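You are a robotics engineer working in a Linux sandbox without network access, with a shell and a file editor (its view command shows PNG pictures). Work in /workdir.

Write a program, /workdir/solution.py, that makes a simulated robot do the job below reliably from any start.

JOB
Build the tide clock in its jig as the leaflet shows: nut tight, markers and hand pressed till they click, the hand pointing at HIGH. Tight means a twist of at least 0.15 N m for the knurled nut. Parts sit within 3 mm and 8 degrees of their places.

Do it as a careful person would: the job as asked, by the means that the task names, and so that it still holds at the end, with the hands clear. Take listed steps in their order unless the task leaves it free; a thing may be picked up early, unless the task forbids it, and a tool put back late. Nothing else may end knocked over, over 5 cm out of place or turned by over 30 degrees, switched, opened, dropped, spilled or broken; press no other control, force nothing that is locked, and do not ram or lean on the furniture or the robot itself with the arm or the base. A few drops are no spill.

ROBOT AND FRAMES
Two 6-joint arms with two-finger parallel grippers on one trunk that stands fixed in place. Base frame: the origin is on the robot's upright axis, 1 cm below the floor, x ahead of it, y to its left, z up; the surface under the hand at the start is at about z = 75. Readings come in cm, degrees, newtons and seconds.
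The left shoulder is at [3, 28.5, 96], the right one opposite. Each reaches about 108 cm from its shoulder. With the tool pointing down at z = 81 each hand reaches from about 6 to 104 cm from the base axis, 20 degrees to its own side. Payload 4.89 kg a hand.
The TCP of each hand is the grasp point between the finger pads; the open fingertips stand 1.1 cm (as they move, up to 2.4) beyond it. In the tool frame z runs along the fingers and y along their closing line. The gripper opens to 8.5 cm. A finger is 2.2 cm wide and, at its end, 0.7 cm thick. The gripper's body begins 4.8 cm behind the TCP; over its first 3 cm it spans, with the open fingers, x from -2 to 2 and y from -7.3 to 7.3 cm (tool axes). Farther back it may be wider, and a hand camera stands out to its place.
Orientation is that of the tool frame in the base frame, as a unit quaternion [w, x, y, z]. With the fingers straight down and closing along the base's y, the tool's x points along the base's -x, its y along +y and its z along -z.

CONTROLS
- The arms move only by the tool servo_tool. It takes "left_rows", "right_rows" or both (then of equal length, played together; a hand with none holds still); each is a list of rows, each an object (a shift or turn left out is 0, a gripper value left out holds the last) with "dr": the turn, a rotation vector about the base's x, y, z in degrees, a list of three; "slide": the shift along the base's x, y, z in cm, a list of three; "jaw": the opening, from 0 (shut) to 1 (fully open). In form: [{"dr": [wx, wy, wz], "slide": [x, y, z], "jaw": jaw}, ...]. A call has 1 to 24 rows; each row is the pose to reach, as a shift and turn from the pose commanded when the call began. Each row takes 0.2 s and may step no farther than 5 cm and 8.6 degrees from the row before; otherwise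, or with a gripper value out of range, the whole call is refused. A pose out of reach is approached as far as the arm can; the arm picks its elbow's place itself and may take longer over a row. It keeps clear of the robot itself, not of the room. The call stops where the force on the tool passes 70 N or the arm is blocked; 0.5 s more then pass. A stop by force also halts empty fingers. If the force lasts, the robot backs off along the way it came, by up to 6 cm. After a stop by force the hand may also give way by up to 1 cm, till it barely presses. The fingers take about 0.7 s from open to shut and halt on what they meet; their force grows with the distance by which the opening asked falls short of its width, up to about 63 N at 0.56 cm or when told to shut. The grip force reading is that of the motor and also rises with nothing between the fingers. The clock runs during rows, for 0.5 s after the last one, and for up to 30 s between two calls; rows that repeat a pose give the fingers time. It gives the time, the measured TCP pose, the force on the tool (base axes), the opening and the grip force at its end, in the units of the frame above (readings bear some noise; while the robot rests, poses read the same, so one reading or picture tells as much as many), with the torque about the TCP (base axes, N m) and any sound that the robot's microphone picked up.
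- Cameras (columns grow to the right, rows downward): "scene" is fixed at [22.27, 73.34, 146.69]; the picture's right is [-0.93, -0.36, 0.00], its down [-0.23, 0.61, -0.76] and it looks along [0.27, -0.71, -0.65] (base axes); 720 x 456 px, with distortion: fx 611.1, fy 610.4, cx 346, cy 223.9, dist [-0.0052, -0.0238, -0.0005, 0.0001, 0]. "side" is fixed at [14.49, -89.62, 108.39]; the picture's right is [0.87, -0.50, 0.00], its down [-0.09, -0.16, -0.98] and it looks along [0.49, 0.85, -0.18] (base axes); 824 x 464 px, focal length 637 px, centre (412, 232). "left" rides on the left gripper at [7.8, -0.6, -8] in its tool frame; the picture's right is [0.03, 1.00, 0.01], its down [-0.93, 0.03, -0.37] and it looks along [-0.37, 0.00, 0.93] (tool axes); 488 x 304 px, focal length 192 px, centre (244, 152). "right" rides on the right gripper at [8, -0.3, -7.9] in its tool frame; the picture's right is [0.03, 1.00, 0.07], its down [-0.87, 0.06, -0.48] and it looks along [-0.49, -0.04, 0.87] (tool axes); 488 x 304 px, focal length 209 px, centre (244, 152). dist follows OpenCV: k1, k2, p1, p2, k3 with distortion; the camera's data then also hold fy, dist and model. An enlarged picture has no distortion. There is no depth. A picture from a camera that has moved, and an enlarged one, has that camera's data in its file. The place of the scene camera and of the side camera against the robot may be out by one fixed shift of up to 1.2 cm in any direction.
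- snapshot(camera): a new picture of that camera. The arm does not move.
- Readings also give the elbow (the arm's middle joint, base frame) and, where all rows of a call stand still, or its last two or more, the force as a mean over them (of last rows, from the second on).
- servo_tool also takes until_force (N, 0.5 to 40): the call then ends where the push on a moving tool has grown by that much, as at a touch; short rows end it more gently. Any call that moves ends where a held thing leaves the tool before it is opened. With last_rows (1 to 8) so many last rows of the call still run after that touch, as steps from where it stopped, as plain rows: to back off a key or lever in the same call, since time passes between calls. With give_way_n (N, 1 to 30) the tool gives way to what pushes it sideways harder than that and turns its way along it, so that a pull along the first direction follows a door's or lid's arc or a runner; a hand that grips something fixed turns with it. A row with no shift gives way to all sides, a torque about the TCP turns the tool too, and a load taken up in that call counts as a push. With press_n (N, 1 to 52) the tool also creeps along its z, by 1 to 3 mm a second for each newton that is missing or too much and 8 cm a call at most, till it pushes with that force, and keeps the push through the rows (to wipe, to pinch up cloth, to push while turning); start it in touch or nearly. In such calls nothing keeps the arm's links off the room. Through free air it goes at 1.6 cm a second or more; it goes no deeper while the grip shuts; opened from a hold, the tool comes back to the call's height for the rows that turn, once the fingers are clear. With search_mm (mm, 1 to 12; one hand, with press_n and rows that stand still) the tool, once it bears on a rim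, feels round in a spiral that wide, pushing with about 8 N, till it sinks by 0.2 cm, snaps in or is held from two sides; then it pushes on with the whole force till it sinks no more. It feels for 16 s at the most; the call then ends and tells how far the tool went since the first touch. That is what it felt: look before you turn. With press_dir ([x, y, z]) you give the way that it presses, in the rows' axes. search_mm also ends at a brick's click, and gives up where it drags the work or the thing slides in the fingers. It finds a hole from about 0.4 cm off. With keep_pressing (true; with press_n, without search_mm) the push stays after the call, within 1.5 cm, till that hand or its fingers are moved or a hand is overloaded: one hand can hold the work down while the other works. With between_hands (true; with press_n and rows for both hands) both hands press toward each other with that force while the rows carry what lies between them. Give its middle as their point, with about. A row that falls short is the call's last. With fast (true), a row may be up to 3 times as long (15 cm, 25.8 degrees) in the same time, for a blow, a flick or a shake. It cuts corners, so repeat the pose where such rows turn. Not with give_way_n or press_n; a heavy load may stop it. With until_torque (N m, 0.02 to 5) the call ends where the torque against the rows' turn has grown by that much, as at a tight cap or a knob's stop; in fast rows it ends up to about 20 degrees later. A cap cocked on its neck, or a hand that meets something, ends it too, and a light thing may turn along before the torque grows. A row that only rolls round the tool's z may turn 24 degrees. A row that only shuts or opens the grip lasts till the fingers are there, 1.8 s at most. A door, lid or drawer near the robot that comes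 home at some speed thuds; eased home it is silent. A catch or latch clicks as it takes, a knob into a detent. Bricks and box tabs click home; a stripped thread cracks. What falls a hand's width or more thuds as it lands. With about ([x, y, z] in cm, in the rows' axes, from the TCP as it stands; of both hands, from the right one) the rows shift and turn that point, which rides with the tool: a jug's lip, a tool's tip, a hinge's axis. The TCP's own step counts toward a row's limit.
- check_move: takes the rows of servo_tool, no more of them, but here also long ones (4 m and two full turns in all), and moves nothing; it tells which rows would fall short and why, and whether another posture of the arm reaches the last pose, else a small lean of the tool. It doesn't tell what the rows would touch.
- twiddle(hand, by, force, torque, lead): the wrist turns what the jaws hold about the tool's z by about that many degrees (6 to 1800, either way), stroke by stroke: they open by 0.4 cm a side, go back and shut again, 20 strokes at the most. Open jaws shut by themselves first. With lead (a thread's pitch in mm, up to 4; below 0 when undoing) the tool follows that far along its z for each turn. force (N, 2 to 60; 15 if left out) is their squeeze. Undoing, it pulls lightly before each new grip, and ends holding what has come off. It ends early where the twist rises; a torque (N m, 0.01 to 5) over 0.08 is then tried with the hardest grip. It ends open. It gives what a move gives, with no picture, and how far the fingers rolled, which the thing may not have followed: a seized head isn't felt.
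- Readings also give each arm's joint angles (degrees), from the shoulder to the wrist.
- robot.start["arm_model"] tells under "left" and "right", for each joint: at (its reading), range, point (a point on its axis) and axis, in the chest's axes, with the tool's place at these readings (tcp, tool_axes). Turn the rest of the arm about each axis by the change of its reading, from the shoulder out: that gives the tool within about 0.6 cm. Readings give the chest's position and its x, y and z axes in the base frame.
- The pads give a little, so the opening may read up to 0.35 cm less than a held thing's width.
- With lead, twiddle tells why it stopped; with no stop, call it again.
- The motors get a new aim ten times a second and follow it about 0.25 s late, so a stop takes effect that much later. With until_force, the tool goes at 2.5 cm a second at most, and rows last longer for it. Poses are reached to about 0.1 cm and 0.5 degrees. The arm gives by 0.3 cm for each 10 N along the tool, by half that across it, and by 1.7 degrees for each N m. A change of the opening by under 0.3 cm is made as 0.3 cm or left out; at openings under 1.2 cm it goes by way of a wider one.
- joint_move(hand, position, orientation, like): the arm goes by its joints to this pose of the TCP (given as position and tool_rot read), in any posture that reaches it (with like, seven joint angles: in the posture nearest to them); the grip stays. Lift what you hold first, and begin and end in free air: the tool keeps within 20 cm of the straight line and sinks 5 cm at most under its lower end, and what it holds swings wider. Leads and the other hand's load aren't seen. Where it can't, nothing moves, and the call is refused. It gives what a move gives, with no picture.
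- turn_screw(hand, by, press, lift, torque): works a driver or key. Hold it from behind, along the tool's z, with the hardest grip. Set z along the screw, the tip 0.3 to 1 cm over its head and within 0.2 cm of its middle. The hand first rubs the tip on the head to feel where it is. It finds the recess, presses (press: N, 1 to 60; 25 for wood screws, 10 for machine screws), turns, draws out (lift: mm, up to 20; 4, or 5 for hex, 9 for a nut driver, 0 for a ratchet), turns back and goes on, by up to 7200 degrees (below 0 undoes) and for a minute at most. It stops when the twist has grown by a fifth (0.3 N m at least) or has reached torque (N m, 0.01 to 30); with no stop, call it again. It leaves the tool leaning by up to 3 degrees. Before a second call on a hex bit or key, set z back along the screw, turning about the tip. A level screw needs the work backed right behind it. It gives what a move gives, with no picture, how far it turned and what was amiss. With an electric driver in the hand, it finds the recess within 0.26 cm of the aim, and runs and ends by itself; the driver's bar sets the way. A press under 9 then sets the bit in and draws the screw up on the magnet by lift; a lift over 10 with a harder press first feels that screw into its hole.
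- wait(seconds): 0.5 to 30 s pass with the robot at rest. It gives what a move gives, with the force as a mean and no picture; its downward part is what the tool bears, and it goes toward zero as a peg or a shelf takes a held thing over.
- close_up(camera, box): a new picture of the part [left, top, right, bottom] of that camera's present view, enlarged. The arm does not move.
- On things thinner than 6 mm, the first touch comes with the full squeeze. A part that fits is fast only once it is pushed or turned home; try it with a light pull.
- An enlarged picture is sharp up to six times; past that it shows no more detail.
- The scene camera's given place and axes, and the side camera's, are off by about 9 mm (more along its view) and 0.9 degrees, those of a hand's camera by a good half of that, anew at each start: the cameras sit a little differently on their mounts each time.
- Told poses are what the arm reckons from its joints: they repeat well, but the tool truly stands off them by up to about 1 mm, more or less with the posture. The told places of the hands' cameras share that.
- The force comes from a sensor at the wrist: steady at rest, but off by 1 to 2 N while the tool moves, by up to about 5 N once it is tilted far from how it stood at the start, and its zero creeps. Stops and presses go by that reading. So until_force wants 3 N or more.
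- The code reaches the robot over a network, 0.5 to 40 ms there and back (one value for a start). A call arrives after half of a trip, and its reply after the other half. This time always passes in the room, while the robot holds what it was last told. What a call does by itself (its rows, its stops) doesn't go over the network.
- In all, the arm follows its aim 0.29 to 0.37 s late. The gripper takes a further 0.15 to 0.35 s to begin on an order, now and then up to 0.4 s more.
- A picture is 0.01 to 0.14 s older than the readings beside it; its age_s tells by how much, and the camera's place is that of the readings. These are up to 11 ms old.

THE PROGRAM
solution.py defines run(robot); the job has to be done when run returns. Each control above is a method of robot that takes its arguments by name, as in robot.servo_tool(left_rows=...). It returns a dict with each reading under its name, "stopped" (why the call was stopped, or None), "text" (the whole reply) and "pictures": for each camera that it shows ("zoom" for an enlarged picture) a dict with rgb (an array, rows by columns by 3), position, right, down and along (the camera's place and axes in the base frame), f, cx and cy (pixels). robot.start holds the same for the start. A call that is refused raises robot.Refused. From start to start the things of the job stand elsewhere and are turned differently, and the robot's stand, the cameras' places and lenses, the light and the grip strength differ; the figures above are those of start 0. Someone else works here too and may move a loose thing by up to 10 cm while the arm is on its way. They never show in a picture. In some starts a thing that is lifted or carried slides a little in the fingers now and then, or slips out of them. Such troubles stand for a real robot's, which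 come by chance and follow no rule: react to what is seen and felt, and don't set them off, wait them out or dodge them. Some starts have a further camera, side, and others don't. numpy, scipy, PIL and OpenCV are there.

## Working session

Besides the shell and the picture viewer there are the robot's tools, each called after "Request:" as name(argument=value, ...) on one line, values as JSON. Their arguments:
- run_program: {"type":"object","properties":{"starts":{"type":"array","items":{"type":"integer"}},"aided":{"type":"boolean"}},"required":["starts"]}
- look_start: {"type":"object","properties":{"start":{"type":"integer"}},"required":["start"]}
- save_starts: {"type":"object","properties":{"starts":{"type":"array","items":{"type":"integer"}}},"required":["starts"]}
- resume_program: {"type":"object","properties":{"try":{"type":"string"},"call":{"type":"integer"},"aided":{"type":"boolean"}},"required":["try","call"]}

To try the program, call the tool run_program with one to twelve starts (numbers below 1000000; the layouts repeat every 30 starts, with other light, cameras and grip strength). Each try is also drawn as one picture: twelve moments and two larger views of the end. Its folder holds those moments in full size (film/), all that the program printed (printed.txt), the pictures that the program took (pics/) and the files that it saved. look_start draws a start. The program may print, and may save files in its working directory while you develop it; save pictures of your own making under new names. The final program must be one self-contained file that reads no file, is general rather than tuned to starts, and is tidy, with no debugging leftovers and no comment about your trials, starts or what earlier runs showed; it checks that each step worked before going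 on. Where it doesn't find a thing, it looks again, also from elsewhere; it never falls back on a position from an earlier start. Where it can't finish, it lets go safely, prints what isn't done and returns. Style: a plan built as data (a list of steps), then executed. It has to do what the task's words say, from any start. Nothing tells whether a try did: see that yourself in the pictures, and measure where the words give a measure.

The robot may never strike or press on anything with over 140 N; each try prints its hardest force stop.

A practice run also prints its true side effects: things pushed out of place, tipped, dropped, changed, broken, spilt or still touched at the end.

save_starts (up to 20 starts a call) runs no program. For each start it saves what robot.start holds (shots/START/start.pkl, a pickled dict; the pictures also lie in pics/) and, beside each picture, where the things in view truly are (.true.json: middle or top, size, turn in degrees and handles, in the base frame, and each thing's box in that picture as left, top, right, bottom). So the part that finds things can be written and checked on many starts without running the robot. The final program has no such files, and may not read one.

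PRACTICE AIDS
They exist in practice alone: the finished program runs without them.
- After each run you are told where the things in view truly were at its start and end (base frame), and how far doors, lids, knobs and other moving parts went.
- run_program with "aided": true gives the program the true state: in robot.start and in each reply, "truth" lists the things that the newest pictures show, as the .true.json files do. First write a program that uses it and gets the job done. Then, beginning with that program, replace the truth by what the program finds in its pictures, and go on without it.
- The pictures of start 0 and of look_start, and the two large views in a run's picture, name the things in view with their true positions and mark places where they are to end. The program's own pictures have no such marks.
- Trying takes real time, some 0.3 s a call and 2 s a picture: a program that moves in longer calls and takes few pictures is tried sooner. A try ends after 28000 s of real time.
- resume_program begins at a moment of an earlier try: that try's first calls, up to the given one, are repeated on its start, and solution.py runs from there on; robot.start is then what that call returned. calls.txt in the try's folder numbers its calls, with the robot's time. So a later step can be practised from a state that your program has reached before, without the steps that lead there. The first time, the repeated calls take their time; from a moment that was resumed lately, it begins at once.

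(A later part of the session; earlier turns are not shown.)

Request:
run_program(starts=[110,230,260,350,470,170])

```text
start 110: the program ran to its end; ended at 1209 s after 803 calls; force stops 0; side effects: none; picture: runs/046_start110/film.png
truly, at the start (base frame, cm): clock movement middle [40.8, 26.2, 75.9], turned 60.0 degrees; tide dial middle [59.8, 24.0, 78.1], turned -95.0 degrees; dial washer middle [47.9, -17.1, 74.9], turned -35.0 degrees; sea glass marker middle [58.5, -19.4, 75.2], turned -116.0 degrees; sea glass marker middle [52.5, -22.7, 75.2], turned -163.0 degrees; sea glass marker middle [50.0, -39.8, 74.2], turned 162.0 degrees; sea glass marker middle [60.1, -42.0, 74.2], turned -109.0 degrees; sea glass marker middle [57.3, -23.9, 75.2], turned -161.0 degrees; sea glass marker middle [56.1, -15.3, 74.6], turned -98.0 degrees; sea glass marker middle [56.2, -28.5, 75.2], turned -134.0 degrees; sea glass marker middle [61.0, -29.7, 75.2], turned -124.0 degrees; sea glass marker middle [63.1, -14.6, 74.2], turned -60.0 degrees; sea glass marker middle [51.4, -27.3, 75.2], turned 76.0 degrees; sea glass marker middle [54.4, -13.9, 74.2], turned -91.0 degrees; sea glass marker middle [71.0, -28.2, 74.2], turned -63.0 degrees; knurled nut middle [37.9, -23.3, 73.8], turned 110.0 degrees
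truly, at the end (base frame, cm): clock movement middle [57.5, -1.0, 77.2], turned -96.0 degrees; tide dial middle [56.2, -0.9, 77.0], turned -95.0 degrees; dial washer middle [56.2, -0.9, 77.7], turned -28.0 degrees; sea glass marker middle [63.6, -1.5, 77.8], turned -121.0 degrees; sea glass marker middle [62.3, -5.2, 77.8], turned -124.0 degrees; sea glass marker middle [51.9, -6.9, 77.8], turned -151.0 degrees; sea glass marker middle [56.9, 6.6, 77.8], turned -155.0 degrees; sea glass marker middle [59.3, -7.6, 77.8], turned -136.0 degrees; sea glass marker middle [56.1, -15.3, 74.6], turned -98.0 degrees; sea glass marker middle [48.8, -0.2, 77.8], turned -139.0 degrees; sea glass marker middle [61.0, -29.7, 75.2], turned -124.0 degrees; sea glass marker middle [63.1, -14.6, 74.2], turned -60.0 degrees; sea glass marker middle [55.5, -8.3, 77.8], turned 70.0 degrees; sea glass marker middle [54.4, -13.8, 74.2], turned -91.0 degrees; sea glass marker middle [71.0, -28.2, 74.2], turned -63.0 degrees; knurled nut middle [56.2, -0.9, 78.3], turned -7.0 degrees
press the green marker in at 5 o'clock: the fingers met something beside the green marker
press the green marker in at 5 o'clock: the fingers met something beside the green marker
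press the green marker in at 5 o'clock: the fingers met something beside the green marker
press the green marker in at 5 o'clock: the fingers met something beside the green marker
press the green marker in at 5 o'clock: the fingers met something beside the green marker
press the green marker in at 5 o'clock: the fingers met something beside the green marker
press the green marker in at 5 o'clock: the fingers met something beside the green marker
ack("could not " + step.title)
<run_path>.Setback: could not press the green marker in at 5 o'clock

start 230: the program ran to its end; ended at 1152 s after 748 calls; force stops 0; side effects: none; picture: runs/046_start230/film.png
truly, at the start (base frame, cm): clock movement middle [40.8, 26.2, 75.9], turned 60.0 degrees; tide dial middle [59.8, 24.0, 78.1], turned -95.0 degrees; dial washer middle [47.9, -17.1, 74.9], turned -35.0 degrees; sea glass marker middle [58.5, -19.4, 75.2], turned -116.0 degrees; sea glass marker middle [52.5, -22.7, 75.2], turned -163.0 degrees; sea glass marker middle [50.0, -39.8, 74.2], turned 162.0 degrees; sea glass marker middle [60.1, -42.0, 74.2], turned -109.0 degrees; sea glass marker middle [57.3, -23.9, 75.2], turned -161.0 degrees; sea glass marker middle [56.2, -15.2, 74.6], turned -91.0 degrees; sea glass marker middle [56.2, -28.5, 75.2], turned -134.0 degrees; sea glass marker middle [61.0, -29.7, 75.2], turned -124.0 degrees; sea glass marker middle [62.8, -14.8, 74.2], turned -60.0 degrees; sea glass marker middle [51.4, -27.3, 75.2], turned 76.0 degrees; sea glass marker middle [54.3, -14.2, 74.2], turned 21.0 degrees; sea glass marker middle [71.0, -28.2, 74.2], turned -63.0 degrees; knurled nut middle [37.9, -23.3, 73.8], turned 110.0 degrees
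truly, at the end (base frame, cm): clock movement middle [57.5, -1.0, 77.2], turned -95.0 degrees; tide dial middle [56.2, -0.8, 77.0], turned -94.0 degrees; dial washer middle [56.2, -0.8, 77.7], turned -25.0 degrees; sea glass marker middle [63.7, -1.4, 77.8], turned -120.0 degrees; sea glass marker middle [62.4, -5.1, 77.8], turned -123.0 degrees; sea glass marker middle [52.0, -7.0, 77.8], turned -150.0 degrees; sea glass marker middle [56.8, 6.6, 77.8], turned -153.0 degrees; sea glass marker middle [59.4, -7.6, 77.8], turned -135.0 degrees; sea glass marker middle [49.5, -4.1, 77.8], turned -118.0 degrees; sea glass marker middle [48.8, -0.3, 77.8], turned -138.0 degrees; sea glass marker middle [50.1, 3.4, 77.8], turned -83.0 degrees; sea glass marker middle [62.9, 2.4, 77.8], turned -4.0 degrees; sea glass marker middle [55.6, -8.3, 77.8], turned 72.0 degrees; sea glass marker middle [60.4, 5.3, 77.8], turned 71.0 degrees; sea glass marker middle [53.0, 5.9, 77.8], turned 31.0 degrees; knurled nut middle [56.2, -0.9, 78.3], turned -18.0 degrees
DONE

start 260: the program ran to its end; ended at 3123 s after 2205 calls; force stops 0; side effects: none; picture: runs/046_start260/film.png
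truly, at the start (base frame, cm): clock movement middle [40.8, 26.2, 75.9], turned 60.0 degrees; tide dial middle [59.8, 24.0, 78.1], turned -95.0 degrees; dial washer middle [47.9, -17.1, 74.9], turned -35.0 degrees; sea glass marker middle [58.5, -19.4, 75.2], turned -116.0 degrees; sea glass marker middle [52.5, -22.7, 75.2], turned -163.0 degrees; sea glass marker middle [50.0, -39.8, 74.2], turned 162.0 degrees; sea glass marker middle [60.1, -42.0, 74.2], turned -109.0 degrees; sea glass marker middle [57.3, -23.9, 75.2], turned -161.0 degrees; sea glass marker middle [56.3, -15.2, 74.6], turned -88.0 degrees; sea glass marker middle [56.2, -28.5, 75.2], turned -134.0 degrees; sea glass marker middle [61.0, -29.7, 75.2], turned -124.0 degrees; sea glass marker middle [63.7, -16.6, 74.2], turned 114.0 degrees; sea glass marker middle [51.4, -27.3, 75.2], turned 76.0 degrees; sea glass marker middle [55.0, -13.8, 74.2], turned -57.0 degrees; sea glass marker middle [71.0, -28.2, 74.2], turned -63.0 degrees; knurled nut middle [37.9, -23.3, 73.8], turned 110.0 degrees
truly, at the end (base frame, cm): clock movement middle [57.5, -0.9, 77.2], turned -95.0 degrees; tide dial middle [56.3, -0.8, 77.0], turned -95.0 degrees; dial washer middle [56.3, -0.8, 77.7], turned -21.0 degrees; sea glass marker middle [63.7, -1.5, 77.8], turned -122.0 degrees; sea glass marker middle [62.4, -5.1, 77.8], turned -123.0 degrees; sea glass marker middle [52.0, -6.9, 77.8], turned -161.0 degrees; sea glass marker middle [57.0, 6.6, 77.8], turned -155.0 degrees; sea glass marker middle [59.4, -7.6, 77.8], turned -136.0 degrees; sea glass marker middle [56.3, -15.2, 74.6], turned -88.0 degrees; sea glass marker middle [48.9, -0.1, 77.8], turned -139.0 degrees; sea glass marker middle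 [61.0, -29.7, 75.2], turned -124.0 degrees; sea glass marker middle [63.7, -16.6, 74.2], turned 114.0 degrees; sea glass marker middle [55.6, -8.2, 77.8], turned 71.0 degrees; sea glass marker middle [55.0, -13.8, 74.2], turned -57.0 degrees; sea glass marker middle [71.0, -28.2, 74.2], turned -63.0 degrees; knurled nut middle [56.2, -0.8, 78.3], turned -22.0 degrees
press the green marker in at 5 o'clock: no green marker was found
press the green marker in at 5 o'clock: no green marker was found
press the green marker in at 5 o'clock: no green marker was found
press the green marker in at 5 o'clock: no green marker was found
press the green marker in at 5 o'clock: no green marker was found
press the green marker in at 5 o'clock: no green marker was found
press the green marker in at 5 o'clock: no green marker was found
ack("could not " + step.title)
<run_path>.Setback: could not press the green marker in at 5 o'clock

start 350: the program ran to its end; ended at 1161 s after 749 calls; force stops 0; side effects: none; picture: runs/046_start350/film.png
truly, at the start (base frame, cm): clock movement middle [40.8, 26.2, 75.9], turned 60.0 degrees; tide dial middle [59.8, 24.0, 78.1], turned -95.0 degrees; dial washer middle [47.9, -17.1, 74.9], turned -35.0 degrees; sea glass marker middle [58.5, -19.4, 75.2], turned -116.0 degrees; sea glass marker middle [52.5, -22.7, 75.2], turned -163.0 degrees; sea glass marker middle [50.0, -39.8, 74.2], turned 162.0 degrees; sea glass marker middle [60.1, -42.0, 74.2], turned -109.0 degrees; sea glass marker middle [57.3, -23.9, 75.2], turned -161.0 degrees; sea glass marker middle [57.4, -14.5, 74.6], turned -92.0 degrees; sea glass marker middle [56.2, -28.5, 75.2], turned -134.0 degrees; sea glass marker middle [61.0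, -29.7, 75.2], turned -124.0 degrees; sea glass marker middle [63.1, -14.8, 74.2], turned -61.0 degrees; sea glass marker middle [51.4, -27.3, 75.2], turned 76.0 degrees; sea glass marker middle [55.0, -14.8, 74.2], turned 49.0 degrees; sea glass marker middle [71.0, -28.2, 74.2], turned -63.0 degrees; knurled nut middle [37.9, -23.3, 73.8], turned 110.0 degrees
truly, at the end (base frame, cm): clock movement middle [57.5, -0.9, 77.2], turned -96.0 degrees; tide dial middle [56.2, -0.8, 77.0], turned -95.0 degrees; dial washer middle [56.2, -0.8, 77.7], turned -37.0 degrees; sea glass marker middle [63.6, -1.5, 77.8], turned -117.0 degrees; sea glass marker middle [62.3, -5.1, 77.8], turned -123.0 degrees; sea glass marker middle [51.9, -6.9, 77.8], turned -152.0 degrees; sea glass marker middle [56.8, 6.6, 77.8], turned -170.0 degrees; sea glass marker middle [59.3, -7.6, 77.8], turned -136.0 degrees; sea glass marker middle [49.4, -4.0, 77.8], turned 75.0 degrees; sea glass marker middle [48.7, -0.2, 77.8], turned -139.0 degrees; sea glass marker middle [50.1, 3.5, 77.8], turned -84.0 degrees; sea glass marker middle [53.0, 5.9, 77.8], turned 144.0 degrees; sea glass marker middle [55.5, -8.2, 77.8], turned 71.0 degrees; sea glass marker middle [60.4, 5.3, 77.8], turned -49.0 degrees; sea glass marker middle [62.9, 2.3, 77.8], turned 115.0 degrees; knurled nut middle [56.2, -0.8, 78.3], turned -6.0 degrees
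press the aqua marker in at 10 o'clock: the aqua marker was not gripped
DONE

start 470: the program ran to its end; ended at 1106 s after 692 calls; force stops 0; side effects: none; picture: runs/046_start470/film.png
truly, at the start (base frame, cm): clock movement middle [40.8, 26.2, 75.9], turned 60.0 degrees; tide dial middle [59.8, 24.0, 78.1], turned -95.0 degrees; dial washer middle [48.0, -17.1, 74.9], turned -35.0 degrees; sea glass marker middle [58.5, -19.4, 75.2], turned -116.0 degrees; sea glass marker middle [52.5, -22.7, 75.2], turned -163.0 degrees; sea glass marker middle [50.0, -39.8, 74.2], turned 162.0 degrees; sea glass marker middle [60.1, -42.0, 74.2], turned -109.0 degrees; sea glass marker middle [57.3, -23.9, 75.2], turned -161.0 degrees; sea glass marker middle [56.6, -14.6, 74.6], turned -54.0 degrees; sea glass marker middle [56.2, -28.5, 75.2], turned -134.0 degrees; sea glass marker middle [61.0, -29.7, 75.2], turned -124.0 degrees; sea glass marker middle [62.5, -14.2, 74.2], turned -66.0 degrees; sea glass marker middle [51.4, -27.3, 75.2], turned 76.0 degrees; sea glass marker middle [54.4, -14.2, 74.2], turned 148.0 degrees; sea glass marker middle [71.0, -28.2, 74.2], turned -63.0 degrees; knurled nut middle [37.9, -23.3, 73.8], turned 110.0 degrees
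truly, at the end (base frame, cm): clock movement middle [57.5, -1.0, 77.2], turned -95.0 degrees; tide dial middle [56.2, -0.8, 77.0], turned -95.0 degrees; dial washer middle [56.2, -0.8, 77.7], turned -28.0 degrees; sea glass marker middle [63.7, -1.4, 77.8], turned -120.0 degrees; sea glass marker middle [62.4, -5.1, 77.8], turned -123.0 degrees; sea glass marker middle [49.5, -4.0, 77.8], turned -152.0 degrees; sea glass marker middle [56.8, 6.6, 77.8], turned -169.0 degrees; sea glass marker middle [59.4, -7.6, 77.8], turned -135.0 degrees; sea glass marker middle [52.0, -7.0, 77.8], turned 41.0 degrees; sea glass marker middle [48.8, -0.2, 77.8], turned -138.0 degrees; sea glass marker middle [50.1, 3.4, 77.8], turned -84.0 degrees; sea glass marker middle [63.0, 2.3, 77.8], turned 147.0 degrees; sea glass marker middle [55.6, -8.3, 77.8], turned 71.0 degrees; sea glass marker middle [53.0, 5.9, 77.8], turned -34.0 degrees; sea glass marker middle [60.5, 5.3, 77.8], turned -92.0 degrees; knurled nut middle [56.2, -0.8, 78.3], turned -3.0 degrees
DONE

start 170: the program ran to its end; ended at 1314 s after 856 calls; force stops 0; side effects: none; picture: runs/046_start170/film.png
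truly, at the start (base frame, cm): clock movement middle [40.8, 26.2, 75.9], turned 60.0 degrees; tide dial middle [59.8, 24.0, 78.1], turned -95.0 degrees; dial washer middle [47.9, -17.1, 74.9], turned -35.0 degrees; sea glass marker middle [58.5, -19.4, 75.2], turned -116.0 degrees; sea glass marker middle [52.5, -22.7, 75.2], turned -163.0 degrees; sea glass marker middle [50.0, -39.8, 74.2], turned 162.0 degrees; sea glass marker middle [60.1, -42.0, 74.2], turned -109.0 degrees; sea glass marker middle [57.3, -23.9, 75.2], turned -161.0 degrees; sea glass marker middle [56.3, -15.4, 74.6], turned -98.0 degrees; sea glass marker middle [56.2, -28.5, 75.2], turned -134.0 degrees; sea glass marker middle [61.0, -29.7, 75.2], turned -124.0 degrees; sea glass marker middle [62.6, -14.3, 74.2], turned -67.0 degrees; sea glass marker middle [51.4, -27.3, 75.2], turned 76.0 degrees; sea glass marker middle [53.6, -13.7, 74.2], turned 176.0 degrees; sea glass marker middle [71.0, -28.2, 74.2], turned -63.0 degrees; knurled nut middle [37.9, -23.3, 73.8], turned 110.0 degrees
truly, at the end (base frame, cm): clock movement middle [57.5, -0.9, 77.2], turned -95.0 degrees; tide dial middle [56.2, -0.7, 77.0], turned -95.0 degrees; sea glass marker middle [63.6, -1.4, 77.8], turned -122.0 degrees; sea glass marker middle [62.3, -5.0, 77.8], turned -124.0 degrees; sea glass marker middle [51.9, -6.8, 77.8], turned -153.0 degrees; sea glass marker middle [56.9, 6.7, 77.8], turned -155.0 degrees; sea glass marker middle [59.3, -7.5, 77.8], turned -137.0 degrees; sea glass marker middle [49.4, -3.9, 77.8], turned -34.0 degrees; sea glass marker middle [48.8, -0.1, 77.8], turned -139.0 degrees; sea glass marker middle [50.1, 3.6, 77.8], turned -84.0 degrees; sea glass marker middle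 [63.0, 2.4, 77.8], turned -5.0 degrees; sea glass marker middle [55.5, -8.2, 77.8], turned 70.0 degrees; sea glass marker middle [60.5, 5.3, 77.8], turned 70.0 degrees; sea glass marker middle [53.1, 6.0, 77.8], turned -110.0 degrees; knurled nut middle [56.2, -0.8, 78.3], turned -3.0 degrees; clock hand middle [57.9, -0.9, 79.6], turned -95.0 degrees
press the green marker in at 5 o'clock: the green marker did not click
press the aqua marker in at 8 o'clock: the aqua marker is no longer where it was
DONE
```

```bash
cd /workdir && ls && ls runs | tail -20 && cat dev/l.sh && dev/l.sh 046.110 | tail -80
```

```text
__pycache__
dev
pics
runs
shots
solution.py
src
src_bak029
src_bak039
src_bak043
start0
v
043_start96
043_start97
043_start98
043_start99
044_start104
044_start105
044_start106
044_start107
044_start108
044_start109
044_start110
044_start111
044_start112
044_start113
046_start110
046_start170
046_start230
046_start260
046_start350
046_start470
#!/bin/bash
# l.sh RUN [from [to [width]]]: notes of a run
f=$(ls /workdir/runs/${1/./_start}/log.txt /workdir/runs/$1_*/log.txt 2>/dev/null | head -1)
awk -v a=${2:-0} -v b=${3:-99999} '{n=substr($1,2)+0; if ($1!~/^#/ || (n>=a && n<=b)) print}' $f | grep -E "${ALL:+.|}"'twiddle|!!|heard|cpu|\. check|^#[0-9]+ +[a-zA-Z]|^[^#]' | grep -v -e CHECKP -e '\. pic' | sed -e 's/ s[01]\.[0-9]*>/>/g' -e "s/{'hand.*lead': 1.0}//" -e 's/  */ /g' | cut -c1-${4:-170}
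#678 headstand 0.607 <[ 56.05 -15.21 74.98] yaw-180.0 tilt176.5> 0.461
#678 made out marker <[ 56.02 -15.22 73.78] yaw0.3 tilt0.0> 0.607 [-0.67 -0.59]
#684 made out marker <[ 54.12 -13.79 74.21] axis-1 tilt90.0> 0.943 [-0.77 0.04]
#686 take green marker <[ 56.02 -15.22 73.78] yaw0.3 tilt0.0> right <[ 55.99 -15.07 76.56] axis100 tilt150.0> 98.217 2.937 False 63.329
#687 stands green marker [ 0.02 -0.09 0. ] 0.656
#688 SETBACK press the green marker in at 5 o'clock Setback('the fingers met something beside the green marker') fit_marker set_in bring fetch take
#696 made out marker <[ 55.98 -15.32 74.62] axis61 tilt150.9> 0.607 [-0.65 -0.58]
#699 stands marker [0. 0. 0.] 0.000
#699 stands marker [0. 0. 0.] 0.000
#699 stands marker [0. 0. 0.] 0.000
#699 stands marker [0. 0. 0.] 0.000
#699 stands marker [0. 0. 0.] 0.000
#699 stands marker [0. 0. 0.] 0.000
#699 stands marker [0. 0. 0.] 0.000
#699 stands marker [-0.06 0. 0. ] 1.000
#699 stands marker [0. 0. 0.] 0.000
#699 stands marker [0. 0. 0.] 0.000
#705 made out marker <[ 56.31 -14.27 73.87] axis-94 tilt90.0> 0.252 [-0.74 -0.61]
#711 stands washer [-0.06 0.01 0. ] 0.472
#711 stands marker [-0.06 -0.04 0. ] 0.000
#711 stands marker [0. 0. 0.] 0.000
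#711 stands marker [0. 0. 0.] 0.000
#717 headstand 0.580 <[ 56.08 -15.2 74.92] yaw-179.9 tilt174.9> 0.460
#717 made out marker <[ 56.15 -14.94 73.67] axis-108 tilt20.8> 0.580 [-0.69 -0.59]
#723 made out marker <[ 56.16 -15.39 74.25] axis80 tilt139.3> 0.448 [-0.71 -0.6 ]
#726 stands marker [0. 0. 0.] 0.000
#726 stands marker [0. 0. 0.] 0.000
#726 stands marker [0. 0. 0.] 0.000
#726 stands marker [0. 0. 0.] 0.000
#726 stands marker [0. 0. 0.] 0.000
#726 stands marker [0. 0. 0.] 0.000
#726 stands marker [-0.03 0.05 0. ] 1.000
#726 stands marker [0. 0. 0.] 0.000
#726 stands marker [0. 0. 0.] 0.000
#739 headstand 0.794 <[ 56.05 -15.21 75.02] yaw-180.0 tilt176.7> 0.461
#739 made out marker <[ 56.12 -15.08 73.94] axis-114 tilt17.4> 0.794 [-0.66 -0.6 ]
#745 made out marker <[ 54.12 -13.77 74.18] axis-1 tilt90.0> 0.931 [-0.76 0.04]
#748 take green marker <[ 56.12 -15.08 73.94] axis-114 tilt17.4> right <[ 55.89 -15.42 76.52] axis51 tilt135.0> 107.747 2.506 False 67.657
#749 stands green marker [ 0.07 -0.03 0. ] 0.779
#750 SETBACK press the green marker in at 5 o'clock Setback('the fingers met something beside the green marker') fit_marker set_in bring fetch take
#758 made out marker <[ 55.97 -15.32 74.68] axis70 tilt153.6> 0.614 [-0.67 -0.59]
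#761 stands marker [0. 0. 0.] 0.000
#761 stands marker [0. 0. 0.] 0.000
#761 stands marker [0. 0. 0.] 0.000
#761 stands marker [0. 0. 0.] 0.000
#761 stands marker [0. 0. 0.] 0.000
#761 stands marker [0. 0. 0.] 0.000
#761 stands marker [0. 0. 0.] 0.000
#761 stands marker [-0.05 0.01 0. ] 1.000
#761 stands marker [0. 0. 0.] 0.000
#761 stands marker [0. 0. 0.] 0.000
#767 made out marker <[ 56.15 -15.39 74.29] axis80 tilt138.3> 0.439 [-0.76 -0.61]
#770 stands marker [0. 0. 0.] 0.000
#770 stands marker [0. 0. 0.] 0.000
#773 stands marker [0. 0. 0.] 0.000
#773 stands marker [-0.03 -0.02 0. ] 0.000
#773 stands marker [0. 0. 0.] 0.000
#773 stands marker [0. 0. 0.] 0.000
#776 stands marker [0. 0. 0.] 0.000
#776 stands marker [0. 0. 0.] 0.000
#776 stands marker [0. 0. 0.] 0.000
#776 stands marker [0. 0. 0.] 0.000
#776 stands marker [0. 0. 0.] 0.000
#776 stands marker [0. 0. 0.] 0.000
#776 stands marker [-0.02 0.06 0. ] 1.000
#776 stands marker [0. 0. 0.] 0.000
#776 stands marker [0. 0. 0.] 0.000
#789 headstand 0.706 <[ 56.05 -15.22 75.03] yaw-180.0 tilt176.4> 0.465
#789 made out marker <[ 56.1 -15.05 73.87] axis-109 tilt18.4> 0.706 [-0.65 -0.61]
#795 made out marker <[ 54.12 -13.78 74.2 ] axis-1 tilt90.0> 0.924 [-0.76 0.04]
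#797 take green marker <[ 56.1 -15.05 73.87] axis-109 tilt18.4> right <[ 56.26 -14.58 76.52] yaw-108.8 tilt180.0> 110.624 2.935 False 91.962
#798 stands green marker [0.03 0.03 0. ] 0.703
#799 SETBACK press the green marker in at 5 o'clock Setback('the fingers met something beside the green marker') fit_marker set_in bring fetch take
#799 Traceback (most recent call last):
 File "solution.py", line 2585, in run
 persist(b,step)
 ~~~~~~~^^^^^^^^
 File "solution.py", line 2497, in persist
 raise Setback("could not " + step.title)
<run_path>.Setback: could not press the green marker in at 5 o'clock
```

```bash
cd /workdir && cat src/60_handle*
```

```text
# ---------------------------------------------------------------- taking parts and putting them down

Handling = collections.namedtuple("Handling", [
    "level",    # the height on the part at which it is gripped
    "dip",      # how far the pads reach below that
    "width",
    "slant",    # how far from upright the tool may be that sets it in
    "entry",    # the height over its seat at which it may first touch
    "enough"])  # and that from which it finds its seat by itself
HANDLING = {"movement": Handling(1.2, 0.42, 2 * CASE_HALF, 32, POCKET_HEIGHT, 0.3),
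            "washer": Handling(0.09, 0.3, 2 * WASHER_RADIUS, 64, 2.07, 0.65),
            "nut": Handling(0.42, 0.25, 2 * NUT_RADIUS, 4, 1.17, 0.3),
            "marker": Handling(0.5, 0.3, 2 * HEAD_RADIUS, 64, STEM_LENGTH, 0.68),
            "hand": Handling(0.75, 0.42, 2 * HUB_RADIUS, 64, 0.5, 0.16)}
SLIGHT_PITCHES, STEEP_PITCHES = (0, -15, 15, -30, 30), (-38, -44, 45, 52, 60)
SLIDES = (0.45, 0.9)
CRAMPED, FAILED_GRASP = 12.0, 30.0      # the risk of a grasp that may brush a loose thing, and of one that has failed
OVER_HANGER = 2.0                       # from the middle of the case to where a finger clears the hanger
PROBES = np.vstack([np.zeros(3), ring(0.22, 0, 6), ring(0.45, 0, 10)])

Grasp = collections.namedtuple("Grasp", "cost risk arm pose width opening square onward", defaults=[None])


def case_side(pose, way):
    """The direction straight across the movement's case that is nearest to this one."""
    return max((side.R[:, 0] for side in quarter_turns(pose)), key=lambda across: across @ way)


def square_pinches(part, floor):
    """Tool poses that close squarely across a part's axis, with the width that they meet."""
    level, dip, width = HANDLING[part.kind][:3]
    points, axis, tilt = [part.pose.world(Z * level)], part.pose.axis, part.pose.tilt
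    dip = min(dip if tilt < 30 else 0.72, points[0][2] - floor + 0.08)
    if 30 < tilt < 150:
        yaws = heading(axis) + np.array([0, 180])
        points += [points[0] + OVER_HANGER * unit(Z - axis[2] * axis)] * (part.kind == "movement")
    else:
        yaws = part.pose.yaw + np.arange(0, 360, 90 if part.kind == "movement" else 15)
    for point, yaw, pitch in itertools.product(points, yaws, SLIGHT_PITCHES + (STEEP_PITCHES if tilt > 30 else ())):
        pose = pinch(point, tool(yaw, pitch), dip, width)
        if tilt > 30 and pitch:
            # The pads' leading corner will be their lowest once the part is turned: hold it back.
            ahead, lead = unit(pose.axis * [1, 1, 0]), 0.62 if part.kind in ("hand", "movement") else 0.82
            pose = pose.shifted(ahead * min(0.0, lead - ((pose.world(pad_rim(width)) - point) @ ahead).max()))
        if part.kind == "movement":
            pose = Pose(point, swing(pose.R[:, 1], case_side(part.pose, pose.R[:, 1]))).carrying(pose.shifted(-point))
        yield pose, width * part.pose.s


def makeshift_pinches(part, floor):
    """Tool poses that close on a part's body from any side, to get it out of a corner."""
    body = part.pose.world(np.vstack(BODIES[part.kind][:1 + (part.kind == "marker")])) - part.middle
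    dip = min(0.38, part.middle[2] - floor + 0.08)
    for yaw, pitch, slide in itertools.product(range(0, 360, 15), SLIGHT_PITCHES + (45,), (0, -0.7, 0.7)):
        R = tool(heading(part.pose.axis) + yaw, pitch)
        span = body @ R[:, 1]
        point = part.middle + R[:, 1] * (span.max() + span.min()) / 2 + slide * np.cross(R[:, 1], Z)
        yield pinch(point, R, dip, np.ptp(span)), np.ptp(span)


def stem_pinches(part, floor):
    """Tool poses that close on the end of a marker's stem, where that is clear of the floor."""
    axis, width = part.pose.axis, 2 * STEM_RADIUS * part.pose.s
    end = part.pose.world(Z * (0.2 - STEM_LENGTH))
    if part.kind == "marker" and end[2] > floor + 0.5:
        yaws = heading(axis) + np.arange(0, 360, 15 if part.pose.tilt > 150 else 180)
        for yaw, pitch, slide in itertools.product(yaws, SLIGHT_PITCHES, (0, 0.6)):
            yield pinch(end - slide * axis * [1, 1, 0], tool(yaw, pitch), 0.3, width), width


def likeness(one, other):
    """How nearly, from 0 to 1, two tool poses put the fingertips at the same places."""
    off = (one.world(2.4 * Z) - other.world(2.4 * Z)) / [1.5, 1.5, 0.7]
    return np.exp(-off @ off - 6 * norm(np.cross(one.R[:, 1], other.R[:, 1])) ** 2)


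def closes_freely(obstacles, part, arm, pose, width):
    """Whether the fingers would catch nothing but the part, nor land on what sticks out of it."""
    bodies = [HEAD] * int(width < 1.2) if part.kind == "marker" else BODIES[part.kind][1:]
    limbs = bodies and Obstacles([(part.pose, body) for body in bodies])
    if limbs and any(limbs.room(arm, pose.shifted(height * Z), width) < 0 for height in (0.0, 0.6, 1.2)):
        return False
    return obstacles.room(arm, pose.shifted(0.25 * Z), width) > 0


def grasps(bench, part, pinches=square_pinches):
    """The ways to take a part, the easiest first."""
    obstacles, litter, found = bench.obstacles(part), bench.litter(), []
    floor = Obstacles(bench.floors()).top(part.middle + 0.3 * Z)
    for (pose, width), arm in itertools.product(pinches(part, floor), bench.rig.arms):
        for play in (1.1, 0.6):
            opening = min(width + play, FULL_OPENING)
            cost = obstacles.crowding(arm, pose, opening)
            if cost < np.inf and closes_freely(obstacles, part, arm, pose, width):
                risk = (25 * max(0.0, 0.3 - litter.room(arm, pose, opening))
                        + sum(FAILED_GRASP * likeness(bad, pose) for bad in bench.bad_grasps))
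                cost += (risk - 10 * play + abs(arm.roll(pose)) / 60 + 60 * (arm is not bench.arm)
                         + (part.pose.tilt < 30) * angle_between(pose.axis, -part.pose.axis))
                found.append(Grasp(cost, risk, arm, pose, width, opening, pinches is square_pinches))
                break
    return sorted(found, key=lambda grasp: grasp.cost)


def interim_grasps(bench, part):
    """Grasps to lay a part down anew with, the least risky first.

    At about equal risk, square ones that can turn it over come before those on its ends or its stem.
    """
    axis = part.pose.axis
    merits = {square_pinches: lambda pose: -2 * max(90, angle_between(pose.axis, -axis)),
              makeshift_pinches: lambda pose: 60 * (pose.R[:, 1] @ axis) ** 2 + pose.tilt / 3,
              stem_pinches: lambda pose: angle_between(pose.axis, axis) / 3}
    ways = [way for pinches, merit in merits.items() for way in
            sorted(grasps(bench, part, pinches), key=lambda way: (way.risk // CRAMPED, way.cost - merit(way.pose)))[:5]]
    return sorted(ways, key=lambda way: way.risk // CRAMPED)


def pad_clearance(bench, part, pose):
    """How much higher than at its seat a part has to stay for the pads to clear the dial."""
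    if part.kind == "movement":
        return -np.inf
    return bench.dial.p[2] + 0.08 - pose.world(pad_rim(HANDLING[part.kind].width))[:, 2].min()


def spins(bench, arm, part, grip, seat):
    """The costs and turns about its seat's axis with which a part, so gripped, can be set in, the easiest first."""
    handling, obstacles, found = HANDLING[part.kind], bench.obstacles(part), []
    lift = max(0.0, pad_clearance(bench, part, seat.holder(grip)))
    if lift < handling.enough and angle_between(grip.axis, -Z) < handling.slant:
        for spin in (0,) if part.kind in ("movement", "hand") else range(0, 360, 15):
            pose = seat.spun(spin).holder(grip).shifted(lift * Z)
            found.append((obstacles.crowding(arm, pose, handling.width + 0.9) + abs(arm.roll(pose)) / 60, spin))
    return sorted(entry for entry in found if entry[0] < np.inf)


def direct_grasps(bench, part, seat):
    """A few grasps with which a part can be set straight into its seat, the easiest first."""
    options = ((grasp, spins(bench, grasp.arm, part, grasp.pose.holding(part.pose), seat))
               for grasp in grasps(bench, part) if grasp.risk <= FAILED_GRASP)
    fitting = (grasp._replace(cost=grasp.cost + turns[0][0] + 20 / len(turns),
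                              onward=seat.spun(turns[0][1]).holder(grasp.pose.holding(part.pose)))
               for grasp, turns in options if turns)
    return sorted(itertools.islice(fitting, 6), key=lambda grasp: grasp.cost)


def approach(bench, part, ways):
    """Brings a hand over a part for the first of these grasps that it can get to; returns that grasp, or None."""
    for grasp in ways:
        arm = grasp.arm
        use(bench, arm)
        if grasp.onward and not bench.rig.can_follow({arm: arm.through((grasp.onward.shifted(10 * Z), grasp.onward))}):
            continue
        try:
            bench.hover(arm, [grasp.pose], 5.0 if part.kind == "movement" else 3.0, grasp.opening)
            return grasp
        except NoWay:
            continue
    return None


def take(bench, part, grasp):
    """Grips and lifts the part over which the hand stands."""
    arm, pose = grasp.arm, grasp.pose
    note("take", part.name, part.pose, arm.side, pose, grasp.cost, grasp.opening, grasp.square, grasp.risk)
    if angle_between(arm.pose.carrying(arm.camera).p - part.middle, Z) < 45:
        view = arm.picture(part.middle, 4 + 1.6 * HANDLING[part.kind].width)
        if not stands_there(view, part, 0.4):
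            raise Setback("the %s is no longer where it was" % part.name)
    bench.bad_grasps.append(pose)
    if not arm.go(pose, stride=0.25, until_force=4):
        if arm.pose.p[2] > pose.p[2] + 0.3:
            raise Setback("the fingers met something beside the %s" % part.name)
        arm.shift(0.08 * Z)
    part.width = min(grasp.width, HANDLING[part.kind].width * bench.scale)
    arm.set_jaws(part.width - 0.5)
    note("gripped", arm.opening, part.width)
    if not -0.35 < arm.opening - part.width < (0.2 if grasp.square else FULL_OPENING):
        raise Setback("the %s was not gripped" % part.name)
    grip = arm.pose.holding(part.pose)
    if grasp.square:
        R = swing(case_side(grip, Y), Y) if part.kind == "movement" else swing(grip.axis, grip.axis * [1, 0, 1])
        grip = grip.turned_about(MIDDLES[part.kind], R @ grip.R).shifted(-Y * grip.world(MIDDLES[part.kind]))
    arm.held, part.grip, part.down = part, grip, -arm.pose.R[2]
    carry(bench.rig, {arm: grip}, arm.aim.carrying(grip).shifted(3.2 * Z), stride=0.5)
    bench.bad_grasps.pop()


def glide(start, goals, stride):
    """Evenly spaced poses from a start through the goals."""
    poses = []
    for a, b in zip((start,) + goals, goals):
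        count = int(max(norm(b.p - a.p) / stride, norm(turn_between(a.R, b.R)) / 4)) + 1
        poses += [a.towards(b, (k + 1) / count) for k in range(count)]
    return poses


def carry(rig, grips, *goals, stride=0.2):
    """Moves a thing that one or two hands hold; returns the force that acts on them together."""
    arm, grip = next(iter(grips.items()))
    poses = glide(arm.aim.carrying(grip), goals, stride) + [goals[-1]]
    if not rig.play({arm: [pose.holder(grip) for pose in poses] for arm, grip in grips.items()}):
        raise Setback("a part was lost or stopped while it was carried")
    return sum(arm.force for arm in grips)


def sight_held(view, arm, part):
    """The pose of a held part and the share of its outline that shows.

    Its weight may have made it slide, though not across the fingers. Where a pointer droops, the hub tells the place.
    """
    spread, fits = (0.2, 0.2, 0.2, 0, 0, 5 * (part.kind in ("hand", "movement")), 0.2), []
    slides = [(0.0, -Z), *itertools.product(SLIDES, (-Z, arm.pose.R @ part.down))]
    for (slide, down), outline in itertools.product(slides, (None, hub_outline)[:1 + (part.kind == "hand")]):
        guess = part.pose.shifted(slide * down)
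        pose, share = fit_part([view], part.kind, guess, spread, (8, 4, 2, 2), outline)
        doubt = (0.2 * (slide > 0) + 0.1 * slide + norm(pose.p - guess.p) + 2 * abs(pose.s / guess.s - 1)
                 + 3 * max(0.0, abs((pose.p - guess.p) @ arm.pose.R[:, 1]) - 0.12) + 0.2 * bool(outline))
        fits.append((share - doubt, pose, share))
    return max(fits, key=lambda found: found[0])[1:]


def regauge(bench, arm, seat):
    """Measures in one picture how the part sits between the fingers and where its seat is, which it returns."""
    part = arm.held
    part.pose = arm.pose.carrying(part.grip)
    view = arm.picture(part.middle - Z, {"movement": 13, "hand": 12}.get(part.kind, 8))
    pose, share = sight_held(view, arm, part)
    note("regauge", part.name, (pose.p - part.pose.p) @ arm.pose.R, pose.s / part.pose.s, share)
    if share > 0.5:
        part.grip = arm.pose.holding(Pose(pose.world(MIDDLES[part.kind]) - part.pose.s * pose.R @ MIDDLES[part.kind],
                                          pose.R, part.pose.s))
    for body in BODIES[part.kind]:
        view.hide(pose.world(body))
    if part.kind != "movement":
        dial, share = fit([view], bench.dial, dial_outline, (0.03, 0.03, 0.01, 0, 0, 0, 0), (6, 3, 2), "darkness")
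        note("   seat", dial.p - bench.dial.p, share)
        if share > 0.5:
            return seat.shifted(dial.p - bench.dial.p)
    return seat


def feel_in(rig, grips, seat, entry, enough, lowest):
    """Lowers a carried thing onto its seat, giving way sideways and trying round about where it stands on a rim."""
    arm, grip = next(iter(grips.items()))
    for probe in PROBES:
        goal, height, push, stalls = seat.shifted(probe), entry, np.zeros(3), 0
        unloaded = carry(rig, grips, goal.shifted((entry + 0.35) * Z))
        while height > lowest if push[2] < 7 else norm(push[:2]) > 1.5 and stalls < 3:
            if push[2] < 7:
                height = max(lowest, height - 0.35)
            else:
                stalls += 1
            if norm(push[:2]) > 1.5:
                goal = goal.shifted(np.clip(push * [1, 1, 0] / 50, -0.1, 0.1))
            push = carry(rig, grips, goal.shifted(height * Z)) - unloaded
        left = arm.pose.carrying(grip).p[2] - seat.p[2]
        note("felt", probe, goal.p - seat.p, left, height, push)
        if left < max(enough, lowest + 0.2):
            return True
        carry(rig, grips, goal.shifted((entry + 0.6) * Z), stride=0.5)
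    return False


def let_go(arm):
    part = arm.held
    part.pose = arm.pose.carrying(part.grip)
    arm.go(Pose(np.r_[arm.aim.p[:2], max(arm.aim.p[2], arm.pose.p[2])], arm.aim.R))
    arm.set_jaws(max(arm.opening, HANDLING[part.kind].width * part.pose.s - 0.1) + 0.9)
    arm.held = part.grip = None
    arm.shift((5.0 if part.kind == "movement" else 3.2) * Z, stride=0.8)


def free_places(bench, arm):
    """Clear places on as much of the bench as has been looked over, the roomiest and handiest first."""
    places = bench.ground.world(box(range(-18, 14, 2), range(-44, 32, 2), (0,)) if bench.rack
                                else box(range(-20, 14, 2), range(6, 32, 2), (0,)))
    room = np.min([field.distance(places + Z) for field in (bench.obstacles(TOP), bench.litter())], 0)
    stretch = norm((places - arm.shoulder - [46, -22 * arm.sign, 0])[:, :2], axis=1)
    chosen = []
    for k in np.argsort(0.08 * stretch - np.minimum(room, 7.0)):
        if room[k] > 3.0 and all(norm(places[k] - other) > 7 for other in chosen):
            chosen.append(places[k])
    return chosen


def resting_poses(bench, arm):
    """Tool poses that lay the held part down at a clear place: a marker on its side, all else upright."""
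    part, obstacles = arm.held, bench.obstacles()
    body = np.vstack([part.grip.world(np.vstack(BODIES[part.kind])), pad_rim(arm.opening)])
    tilt = 86.0 if part.kind == "marker" else 0.0
    pitch = min(range(-38, 61, 2), key=lambda pitch: abs(angle_between(tool(0, pitch) @ part.grip.axis, Z) - tilt)
                + abs(pitch) / 5)
    for place in free_places(bench, arm):
        poses = [Pose(np.r_[(place - R @ part.grip.p)[:2], bench.table - (body @ R[2]).min()], R)
                 for R in (tool(yaw, pitch) for yaw in range(0, 360, 30))]
        costs = [obstacles.crowding(arm, pose, arm.opening + 0.9) + abs(arm.roll(pose)) / 60 for pose in poses]
        yield from (poses[k] for k in np.argsort(costs) if costs[k] < np.inf)


def lay_down(bench, arm, seat=None):
    """Puts the held part on the bench, if possible so that it can be taken to the given seat from there."""
    part = arm.held
    poses, scores = list(itertools.islice(resting_poses(bench, arm), 48)), []
    for pose in poses * bool(seat):
        ways = direct_grasps(bench, Part(part.kind, pose.carrying(part.grip)), seat)
        scores.append((sum(1.0 if way.arm is arm else 0.2 for way in ways), pose))
        if scores[-1][0] >= 3:
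            break
    pose = bench.hover(arm, [pose for _, pose in sorted(scores, key=lambda entry: -entry[0])[:3]] + poses, 2.5)
    note("lay down", part.name, pose.carrying(part.grip))
    arm.go(pose.shifted(-0.6 * Z), stride=0.25, until_force=4)
    let_go(arm)
    forget(bench, part)


def forget(bench, part):
    """Keeps of a loose part only about where it should be."""
    bench.parts.remove(part)
    bench.last_seen = part.middle
    if part.name in TINTS:
        level = Obstacles(bench.floors()).top(part.middle + Z) + 0.7
        bench.spots.insert(0, Spot(np.r_[part.middle[:2], level], np.array(TINTS[part.name]), 9.0, part.name))


def make_room(bench, part, risk):
    """Lays a loose neighbour of a part aside, if it can be gripped at less than this risk; tells whether it did."""
    spot = min(bench.loose_spots(), key=lambda spot: norm(spot.p - part.middle), default=None)
    neighbour = spot and norm(spot.p - part.middle) < 4.0 and examine(bench, spot)
    if not neighbour:
        return False
    strike_off(bench, neighbour)
    bench.parts.append(neighbour)
    grasp = approach(bench, neighbour, [way for way in interim_grasps(bench, neighbour) if way.risk < risk])
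    if not grasp:
        forget(bench, neighbour)
        return False
    take(bench, neighbour, grasp)
    lay_down(bench, bench.arm)
    forget(bench, part)
    return True


def fetch(bench, name, place):
    """Takes up a part so that it can go to its place; lays it down anew where that needs another grip."""
    for _ in range(5):
        part = find_movement(bench) if name == "movement" else seek(bench, name)
        arm_for(bench, part.middle)
        tumbled = part.kind == "movement" and part.pose.tilt > 30
        direct = not tumbled and approach(bench, part, direct_grasps(bench, part, bench.seat(place)))
        if direct:
            take(bench, part, direct)
            return part
        ways = interim_grasps(bench, part)
        risk = ways[0].risk if ways else np.inf
        if risk > CRAMPED and make_room(bench, part, risk):
            continue
        grasp = approach(bench, part, ways)
        if not grasp:
            raise Setback("there is no room to grip the %s" % name)
        take(bench, part, grasp)
        lay_down(bench, bench.arm, bench.seat(place))
    raise Setback("no grip was found with which the %s can be fitted" % name)


def bring(bench, name, place):
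    """Fetches a part and lowers it onto its seat; it is still held afterwards."""
    part = fetch(bench, name, place)
    arm, handling = bench.arm, HANDLING[part.kind]
    part.seat, part.clicks = bench.seat(place), bench.rig.clicks
    for _ in range(2):
        seat = bench.seat(place)
        poses = [seat.spun(spin).holder(part.grip) for _, spin in spins(bench, arm, part, part.grip, seat)]
        seat = bench.hover(arm, poses, handling.entry + 2.2).carrying(part.grip)
        note("bring", name, seat.holder(part.grip))
        seat = regauge(bench, arm, seat)
        pose = seat.holder(part.grip)
        arm.go(pose.shifted((handling.entry + 0.9) * Z), stride=0.25)
        arm.aim = arm.aim.towards(arm.pose, 0.6)
        lowest = max(-0.25, pad_clearance(bench, part, pose))
        if feel_in(bench.rig, {arm: part.grip}, seat, handling.entry, handling.enough, lowest):
            return part
    raise Setback("the %s did not go into its place" % name)
```

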